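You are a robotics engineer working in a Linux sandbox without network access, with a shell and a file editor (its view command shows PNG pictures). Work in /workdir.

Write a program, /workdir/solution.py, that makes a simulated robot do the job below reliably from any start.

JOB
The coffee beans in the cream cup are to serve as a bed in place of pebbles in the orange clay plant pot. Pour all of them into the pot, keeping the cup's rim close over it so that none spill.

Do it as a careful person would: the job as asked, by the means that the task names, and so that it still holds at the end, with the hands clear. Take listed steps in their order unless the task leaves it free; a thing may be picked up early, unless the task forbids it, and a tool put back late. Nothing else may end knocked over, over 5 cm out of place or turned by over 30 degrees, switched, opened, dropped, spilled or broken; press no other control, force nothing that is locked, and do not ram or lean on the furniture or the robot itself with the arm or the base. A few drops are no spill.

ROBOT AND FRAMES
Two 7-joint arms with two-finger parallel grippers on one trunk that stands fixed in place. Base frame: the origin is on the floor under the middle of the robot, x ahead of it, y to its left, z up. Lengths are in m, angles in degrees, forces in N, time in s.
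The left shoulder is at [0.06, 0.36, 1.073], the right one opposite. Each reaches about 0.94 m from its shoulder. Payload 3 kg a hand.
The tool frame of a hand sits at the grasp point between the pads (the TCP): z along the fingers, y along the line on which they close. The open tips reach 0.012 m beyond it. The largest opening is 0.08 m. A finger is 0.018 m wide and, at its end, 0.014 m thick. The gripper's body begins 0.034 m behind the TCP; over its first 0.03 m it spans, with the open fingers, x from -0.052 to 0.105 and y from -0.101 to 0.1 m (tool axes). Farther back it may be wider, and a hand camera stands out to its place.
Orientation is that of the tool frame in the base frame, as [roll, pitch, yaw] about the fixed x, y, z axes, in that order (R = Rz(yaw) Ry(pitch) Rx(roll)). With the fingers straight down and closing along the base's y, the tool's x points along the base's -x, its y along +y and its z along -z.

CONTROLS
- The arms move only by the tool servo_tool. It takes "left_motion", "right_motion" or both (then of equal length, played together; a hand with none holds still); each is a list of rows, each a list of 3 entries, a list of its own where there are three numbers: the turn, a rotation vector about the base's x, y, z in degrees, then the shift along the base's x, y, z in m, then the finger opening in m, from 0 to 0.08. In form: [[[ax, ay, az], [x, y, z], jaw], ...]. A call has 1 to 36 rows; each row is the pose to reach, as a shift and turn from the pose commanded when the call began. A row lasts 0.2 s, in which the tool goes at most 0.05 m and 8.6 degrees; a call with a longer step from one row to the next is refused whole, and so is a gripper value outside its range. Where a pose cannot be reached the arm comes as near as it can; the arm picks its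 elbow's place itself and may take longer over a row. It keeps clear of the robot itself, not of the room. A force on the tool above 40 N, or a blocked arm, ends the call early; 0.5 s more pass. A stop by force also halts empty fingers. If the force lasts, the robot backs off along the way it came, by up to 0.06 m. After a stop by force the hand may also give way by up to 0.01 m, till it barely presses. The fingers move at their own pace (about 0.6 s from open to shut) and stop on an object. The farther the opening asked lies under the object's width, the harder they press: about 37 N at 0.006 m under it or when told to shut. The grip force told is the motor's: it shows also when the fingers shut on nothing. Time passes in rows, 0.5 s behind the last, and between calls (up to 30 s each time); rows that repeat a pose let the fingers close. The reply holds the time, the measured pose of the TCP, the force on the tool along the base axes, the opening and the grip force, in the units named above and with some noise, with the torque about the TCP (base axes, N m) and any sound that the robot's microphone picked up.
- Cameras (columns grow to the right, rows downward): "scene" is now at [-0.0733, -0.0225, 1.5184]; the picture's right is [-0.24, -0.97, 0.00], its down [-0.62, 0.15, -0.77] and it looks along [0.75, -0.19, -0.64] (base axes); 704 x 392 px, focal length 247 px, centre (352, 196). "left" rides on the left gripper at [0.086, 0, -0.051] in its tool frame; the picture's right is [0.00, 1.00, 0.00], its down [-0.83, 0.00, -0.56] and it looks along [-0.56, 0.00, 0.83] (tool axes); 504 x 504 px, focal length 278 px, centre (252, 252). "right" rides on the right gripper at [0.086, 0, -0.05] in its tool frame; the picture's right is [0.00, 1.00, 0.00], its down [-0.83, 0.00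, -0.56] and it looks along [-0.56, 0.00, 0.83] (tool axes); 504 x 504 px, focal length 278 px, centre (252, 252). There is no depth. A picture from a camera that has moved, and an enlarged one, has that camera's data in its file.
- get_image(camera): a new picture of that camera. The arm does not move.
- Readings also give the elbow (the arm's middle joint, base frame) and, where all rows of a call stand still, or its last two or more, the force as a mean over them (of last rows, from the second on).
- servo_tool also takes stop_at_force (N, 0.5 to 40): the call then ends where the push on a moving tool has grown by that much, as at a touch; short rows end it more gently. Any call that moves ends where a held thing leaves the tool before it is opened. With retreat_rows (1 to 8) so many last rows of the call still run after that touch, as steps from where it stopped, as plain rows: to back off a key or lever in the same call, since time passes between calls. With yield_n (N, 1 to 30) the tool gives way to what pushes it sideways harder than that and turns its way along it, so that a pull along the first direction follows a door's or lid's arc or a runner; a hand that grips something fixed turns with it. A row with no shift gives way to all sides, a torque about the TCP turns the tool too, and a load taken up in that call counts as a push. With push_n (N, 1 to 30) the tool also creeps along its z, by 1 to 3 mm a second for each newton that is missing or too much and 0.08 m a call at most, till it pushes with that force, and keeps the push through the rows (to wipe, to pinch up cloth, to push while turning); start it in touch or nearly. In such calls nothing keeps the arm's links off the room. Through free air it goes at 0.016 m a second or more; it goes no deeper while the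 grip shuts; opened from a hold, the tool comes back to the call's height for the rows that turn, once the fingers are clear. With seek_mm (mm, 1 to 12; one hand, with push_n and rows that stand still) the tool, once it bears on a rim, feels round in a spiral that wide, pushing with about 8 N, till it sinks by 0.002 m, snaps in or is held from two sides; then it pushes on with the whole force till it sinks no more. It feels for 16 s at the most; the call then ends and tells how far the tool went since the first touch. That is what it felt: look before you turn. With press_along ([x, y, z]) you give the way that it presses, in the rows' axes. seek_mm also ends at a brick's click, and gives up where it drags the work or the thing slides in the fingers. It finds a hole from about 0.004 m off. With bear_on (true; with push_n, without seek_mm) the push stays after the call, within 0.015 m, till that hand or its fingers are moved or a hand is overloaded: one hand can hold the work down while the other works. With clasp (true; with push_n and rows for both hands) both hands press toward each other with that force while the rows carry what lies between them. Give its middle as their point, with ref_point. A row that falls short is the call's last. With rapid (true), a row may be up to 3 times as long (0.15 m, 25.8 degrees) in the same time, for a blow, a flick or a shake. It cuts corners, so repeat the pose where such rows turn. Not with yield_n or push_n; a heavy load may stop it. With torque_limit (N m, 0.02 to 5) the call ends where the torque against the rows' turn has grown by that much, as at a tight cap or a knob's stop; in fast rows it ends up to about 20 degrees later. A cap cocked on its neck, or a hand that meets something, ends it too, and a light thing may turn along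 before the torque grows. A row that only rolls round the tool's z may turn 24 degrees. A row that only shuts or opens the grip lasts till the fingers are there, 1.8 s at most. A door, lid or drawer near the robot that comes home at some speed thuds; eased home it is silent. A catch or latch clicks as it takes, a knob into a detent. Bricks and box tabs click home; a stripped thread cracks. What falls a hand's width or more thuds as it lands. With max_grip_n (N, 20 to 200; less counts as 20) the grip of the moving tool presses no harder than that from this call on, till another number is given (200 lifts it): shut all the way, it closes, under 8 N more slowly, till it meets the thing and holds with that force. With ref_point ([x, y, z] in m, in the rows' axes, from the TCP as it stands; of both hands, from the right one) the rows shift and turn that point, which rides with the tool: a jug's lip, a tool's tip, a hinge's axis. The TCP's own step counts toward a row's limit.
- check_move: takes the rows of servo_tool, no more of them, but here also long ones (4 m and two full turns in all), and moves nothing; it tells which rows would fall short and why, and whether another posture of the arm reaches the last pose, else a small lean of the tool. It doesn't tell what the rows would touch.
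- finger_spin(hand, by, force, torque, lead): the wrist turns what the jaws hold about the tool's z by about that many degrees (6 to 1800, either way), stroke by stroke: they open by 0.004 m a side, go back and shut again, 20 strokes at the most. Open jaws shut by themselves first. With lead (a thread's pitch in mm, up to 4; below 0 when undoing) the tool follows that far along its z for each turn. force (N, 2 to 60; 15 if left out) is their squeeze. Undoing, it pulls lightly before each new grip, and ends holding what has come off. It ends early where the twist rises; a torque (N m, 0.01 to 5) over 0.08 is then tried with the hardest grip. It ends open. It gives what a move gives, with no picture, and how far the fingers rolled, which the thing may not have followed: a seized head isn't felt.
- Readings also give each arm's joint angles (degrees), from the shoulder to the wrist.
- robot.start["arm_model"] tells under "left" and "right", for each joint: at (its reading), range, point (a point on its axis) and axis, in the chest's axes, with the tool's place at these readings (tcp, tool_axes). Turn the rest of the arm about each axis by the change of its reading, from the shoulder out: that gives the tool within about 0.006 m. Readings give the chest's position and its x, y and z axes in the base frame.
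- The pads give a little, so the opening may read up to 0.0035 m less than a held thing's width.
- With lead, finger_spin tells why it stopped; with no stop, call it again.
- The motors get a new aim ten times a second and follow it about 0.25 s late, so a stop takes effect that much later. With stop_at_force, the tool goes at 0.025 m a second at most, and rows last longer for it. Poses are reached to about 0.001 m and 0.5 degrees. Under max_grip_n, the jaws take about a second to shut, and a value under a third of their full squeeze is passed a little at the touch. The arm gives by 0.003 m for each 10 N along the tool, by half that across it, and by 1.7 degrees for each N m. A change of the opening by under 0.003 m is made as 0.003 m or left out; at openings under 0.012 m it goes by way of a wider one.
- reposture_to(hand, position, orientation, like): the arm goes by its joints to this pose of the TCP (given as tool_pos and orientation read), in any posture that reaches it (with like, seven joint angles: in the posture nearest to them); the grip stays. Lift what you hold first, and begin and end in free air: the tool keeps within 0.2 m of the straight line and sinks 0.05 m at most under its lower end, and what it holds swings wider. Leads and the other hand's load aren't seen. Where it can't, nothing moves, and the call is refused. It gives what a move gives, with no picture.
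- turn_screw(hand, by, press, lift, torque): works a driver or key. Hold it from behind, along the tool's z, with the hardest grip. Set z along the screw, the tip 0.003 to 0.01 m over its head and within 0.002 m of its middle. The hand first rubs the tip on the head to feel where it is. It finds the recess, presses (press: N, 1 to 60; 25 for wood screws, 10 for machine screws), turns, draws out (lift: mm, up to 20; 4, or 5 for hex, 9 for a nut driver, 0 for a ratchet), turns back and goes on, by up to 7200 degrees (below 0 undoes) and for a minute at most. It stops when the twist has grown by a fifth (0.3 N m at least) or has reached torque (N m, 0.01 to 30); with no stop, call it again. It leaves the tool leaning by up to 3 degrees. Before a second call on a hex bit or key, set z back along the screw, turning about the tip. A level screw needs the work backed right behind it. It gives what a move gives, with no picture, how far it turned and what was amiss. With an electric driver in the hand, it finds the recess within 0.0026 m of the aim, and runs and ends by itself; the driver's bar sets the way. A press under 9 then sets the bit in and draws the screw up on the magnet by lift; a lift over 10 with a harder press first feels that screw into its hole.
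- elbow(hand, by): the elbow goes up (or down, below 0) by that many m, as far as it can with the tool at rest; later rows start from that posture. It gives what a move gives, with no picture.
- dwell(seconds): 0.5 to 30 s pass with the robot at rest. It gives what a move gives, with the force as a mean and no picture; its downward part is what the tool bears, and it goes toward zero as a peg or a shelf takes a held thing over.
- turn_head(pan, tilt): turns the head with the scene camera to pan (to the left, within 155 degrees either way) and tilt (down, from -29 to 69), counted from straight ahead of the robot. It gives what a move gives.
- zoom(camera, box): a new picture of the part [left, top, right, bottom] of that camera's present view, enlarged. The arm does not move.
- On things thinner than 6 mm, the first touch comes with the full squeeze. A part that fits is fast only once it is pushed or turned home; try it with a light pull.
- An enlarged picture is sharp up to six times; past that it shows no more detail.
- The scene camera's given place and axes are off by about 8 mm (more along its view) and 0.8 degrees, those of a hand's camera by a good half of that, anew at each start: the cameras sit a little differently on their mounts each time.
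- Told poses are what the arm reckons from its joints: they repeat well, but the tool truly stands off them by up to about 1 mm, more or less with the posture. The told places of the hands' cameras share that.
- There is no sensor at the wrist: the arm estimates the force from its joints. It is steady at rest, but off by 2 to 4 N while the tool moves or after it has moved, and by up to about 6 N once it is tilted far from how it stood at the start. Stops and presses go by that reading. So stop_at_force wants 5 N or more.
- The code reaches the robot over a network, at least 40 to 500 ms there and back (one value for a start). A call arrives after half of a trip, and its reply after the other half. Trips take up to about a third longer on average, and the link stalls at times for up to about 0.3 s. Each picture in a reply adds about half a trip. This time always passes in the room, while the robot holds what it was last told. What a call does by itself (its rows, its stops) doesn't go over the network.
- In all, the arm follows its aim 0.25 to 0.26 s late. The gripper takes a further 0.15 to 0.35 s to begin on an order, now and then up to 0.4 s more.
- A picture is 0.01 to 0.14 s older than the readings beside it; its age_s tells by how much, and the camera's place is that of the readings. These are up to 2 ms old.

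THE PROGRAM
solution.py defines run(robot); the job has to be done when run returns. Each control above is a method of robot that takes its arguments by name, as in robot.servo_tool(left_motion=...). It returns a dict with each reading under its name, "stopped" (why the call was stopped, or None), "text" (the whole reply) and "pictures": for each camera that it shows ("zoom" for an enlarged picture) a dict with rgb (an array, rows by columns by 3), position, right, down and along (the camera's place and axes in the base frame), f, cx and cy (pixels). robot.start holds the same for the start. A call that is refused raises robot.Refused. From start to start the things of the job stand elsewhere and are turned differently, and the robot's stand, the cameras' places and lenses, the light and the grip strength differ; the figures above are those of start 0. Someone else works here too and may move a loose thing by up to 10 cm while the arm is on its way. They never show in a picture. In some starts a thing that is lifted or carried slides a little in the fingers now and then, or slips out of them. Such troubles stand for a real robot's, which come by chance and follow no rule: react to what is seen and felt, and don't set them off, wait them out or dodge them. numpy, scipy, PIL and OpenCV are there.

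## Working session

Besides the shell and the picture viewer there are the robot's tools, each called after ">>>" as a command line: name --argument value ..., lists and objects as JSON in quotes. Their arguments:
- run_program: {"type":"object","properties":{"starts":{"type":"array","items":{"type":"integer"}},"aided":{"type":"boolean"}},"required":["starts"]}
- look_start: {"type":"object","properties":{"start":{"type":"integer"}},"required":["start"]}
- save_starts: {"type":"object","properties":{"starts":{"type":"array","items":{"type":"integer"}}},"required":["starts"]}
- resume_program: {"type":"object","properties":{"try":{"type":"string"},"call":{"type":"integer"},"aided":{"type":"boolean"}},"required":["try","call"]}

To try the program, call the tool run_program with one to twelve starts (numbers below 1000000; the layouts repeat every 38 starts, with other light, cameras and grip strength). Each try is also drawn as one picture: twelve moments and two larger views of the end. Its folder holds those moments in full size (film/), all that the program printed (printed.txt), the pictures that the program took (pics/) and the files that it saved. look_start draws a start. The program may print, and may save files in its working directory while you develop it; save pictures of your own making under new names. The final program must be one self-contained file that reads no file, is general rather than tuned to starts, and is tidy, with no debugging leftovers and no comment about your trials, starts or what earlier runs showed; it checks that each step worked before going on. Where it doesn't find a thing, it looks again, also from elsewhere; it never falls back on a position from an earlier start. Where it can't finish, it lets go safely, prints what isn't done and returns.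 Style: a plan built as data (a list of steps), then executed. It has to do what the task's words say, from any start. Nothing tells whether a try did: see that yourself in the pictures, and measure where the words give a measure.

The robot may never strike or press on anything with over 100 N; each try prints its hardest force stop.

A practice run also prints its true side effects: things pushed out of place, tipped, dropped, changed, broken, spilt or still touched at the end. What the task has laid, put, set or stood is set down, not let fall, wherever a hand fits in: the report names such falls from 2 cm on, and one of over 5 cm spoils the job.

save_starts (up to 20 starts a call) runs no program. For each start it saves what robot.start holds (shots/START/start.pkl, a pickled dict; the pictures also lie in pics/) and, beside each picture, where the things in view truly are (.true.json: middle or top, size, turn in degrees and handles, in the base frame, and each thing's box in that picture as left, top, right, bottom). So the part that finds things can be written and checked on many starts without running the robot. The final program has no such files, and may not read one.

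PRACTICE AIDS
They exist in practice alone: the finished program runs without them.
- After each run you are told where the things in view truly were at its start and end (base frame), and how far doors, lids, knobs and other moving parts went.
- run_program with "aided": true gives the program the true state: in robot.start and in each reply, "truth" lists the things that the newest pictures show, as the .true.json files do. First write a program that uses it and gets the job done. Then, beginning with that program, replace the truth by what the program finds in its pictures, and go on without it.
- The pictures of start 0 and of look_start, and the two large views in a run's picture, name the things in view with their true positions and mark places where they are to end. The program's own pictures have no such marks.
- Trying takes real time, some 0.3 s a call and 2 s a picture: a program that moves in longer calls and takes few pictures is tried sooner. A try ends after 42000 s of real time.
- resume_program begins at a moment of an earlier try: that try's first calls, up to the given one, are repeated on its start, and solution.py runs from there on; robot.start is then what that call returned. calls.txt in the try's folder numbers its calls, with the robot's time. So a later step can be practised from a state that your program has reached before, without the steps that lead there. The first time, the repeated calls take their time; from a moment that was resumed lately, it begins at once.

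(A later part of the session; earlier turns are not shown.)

View /workdir/v/a.png

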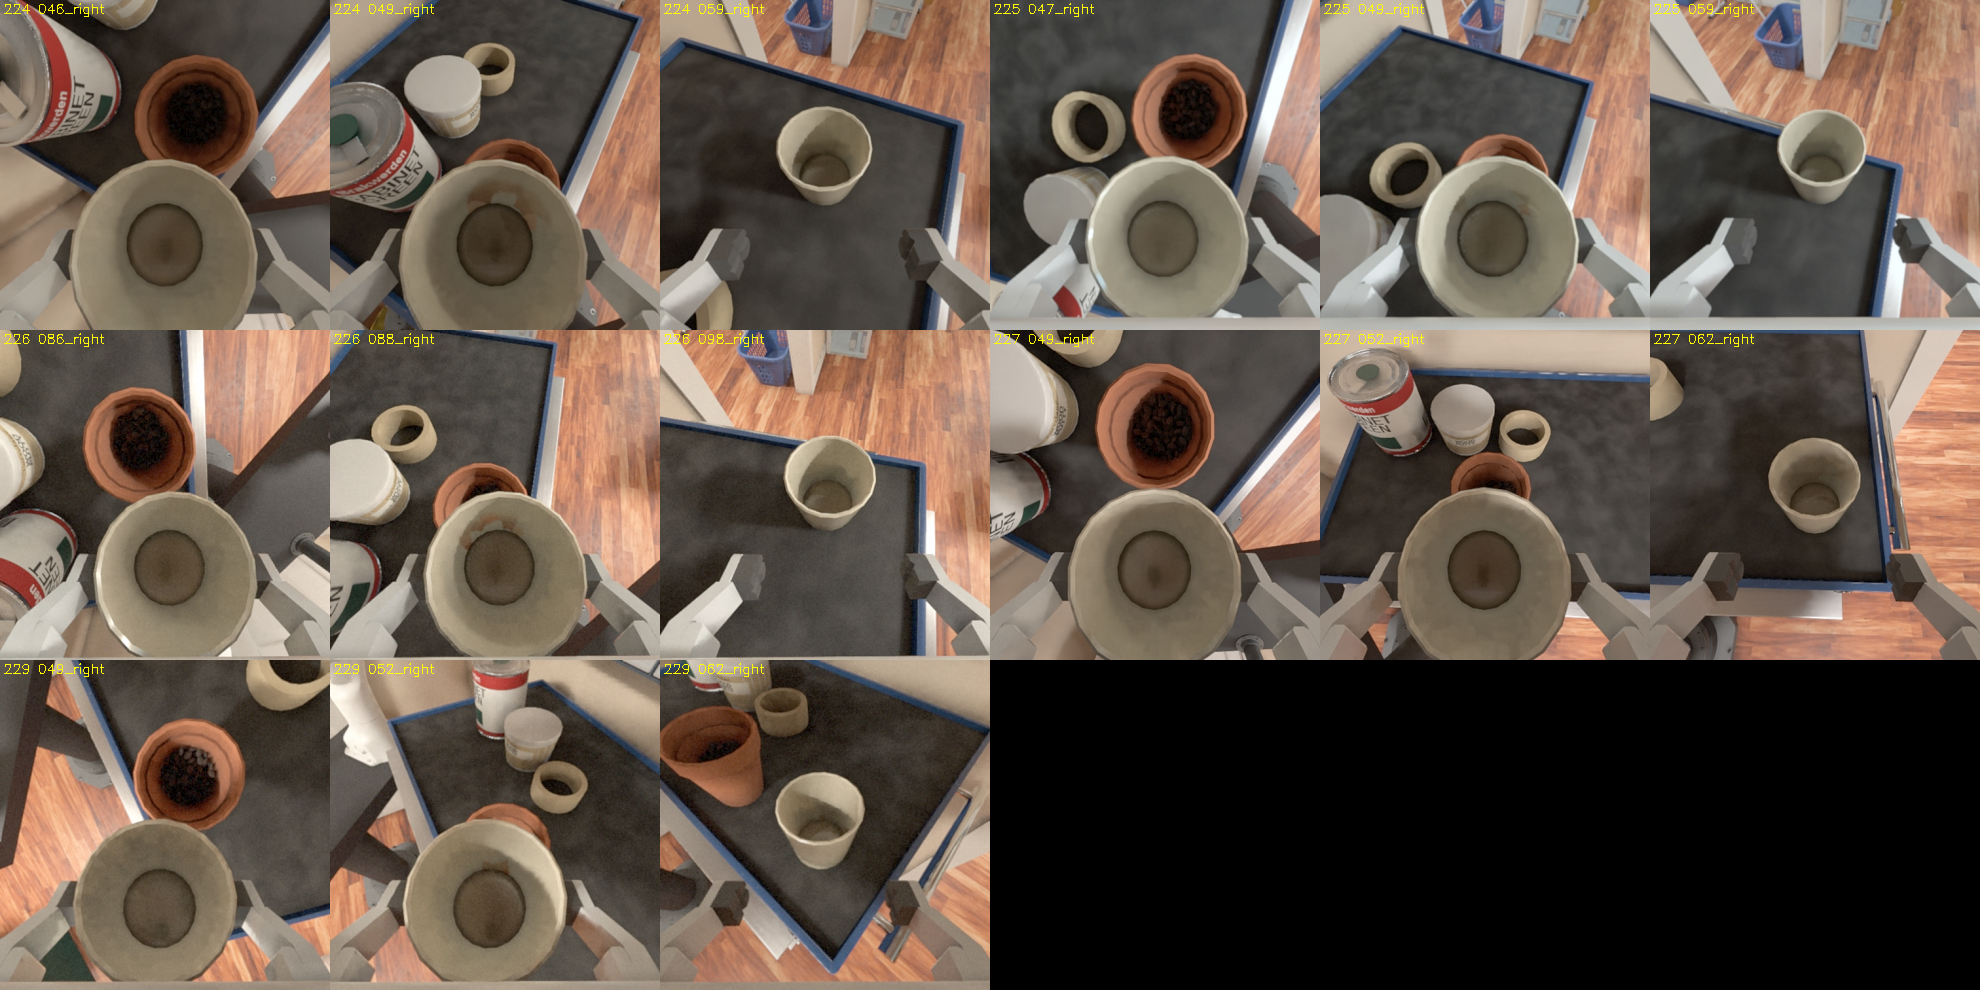

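View /workdir/v/b.png

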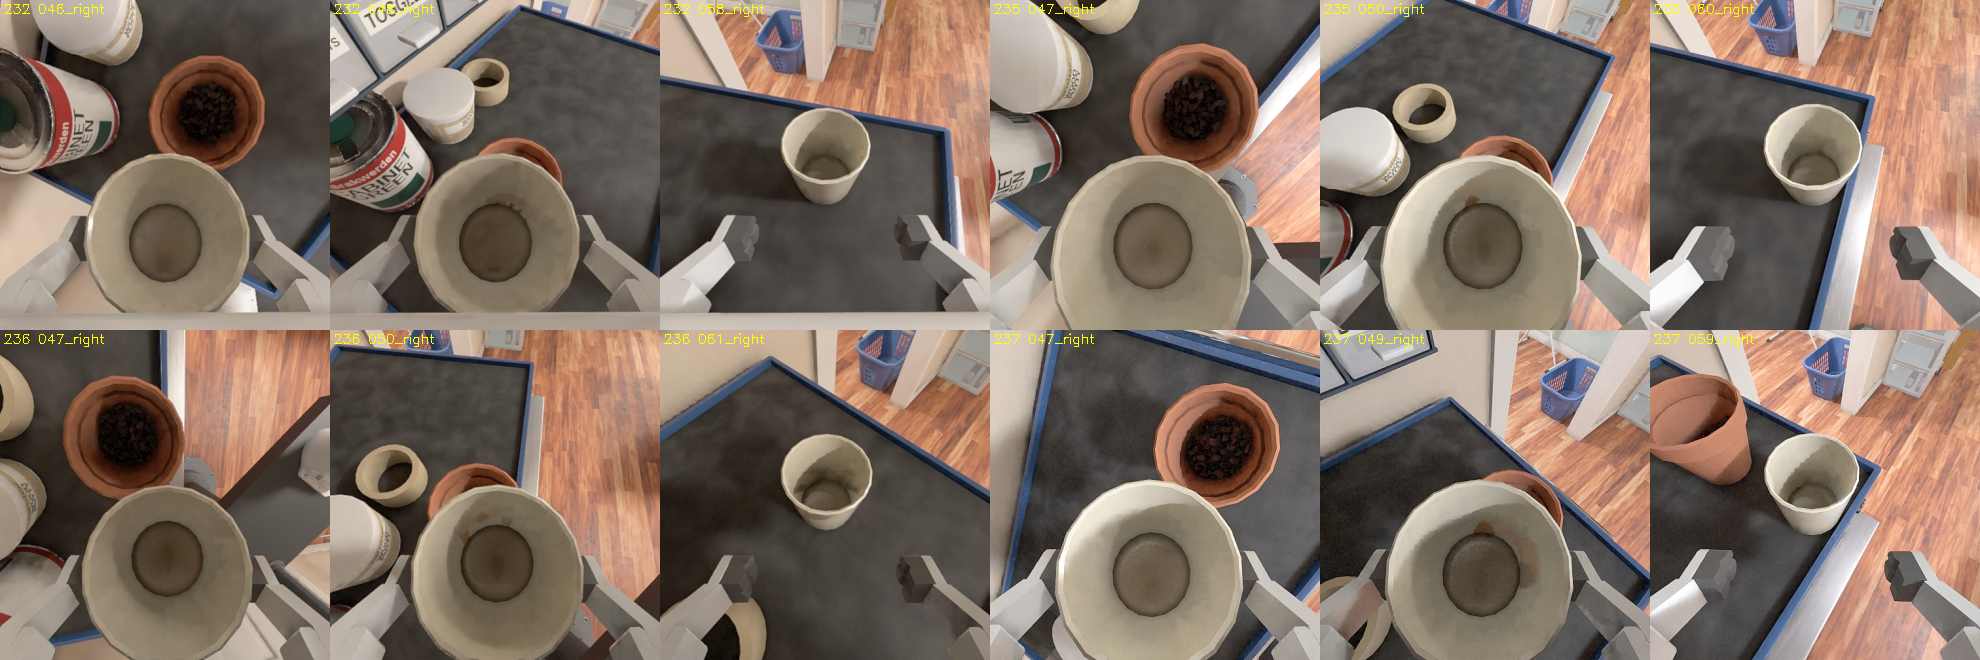

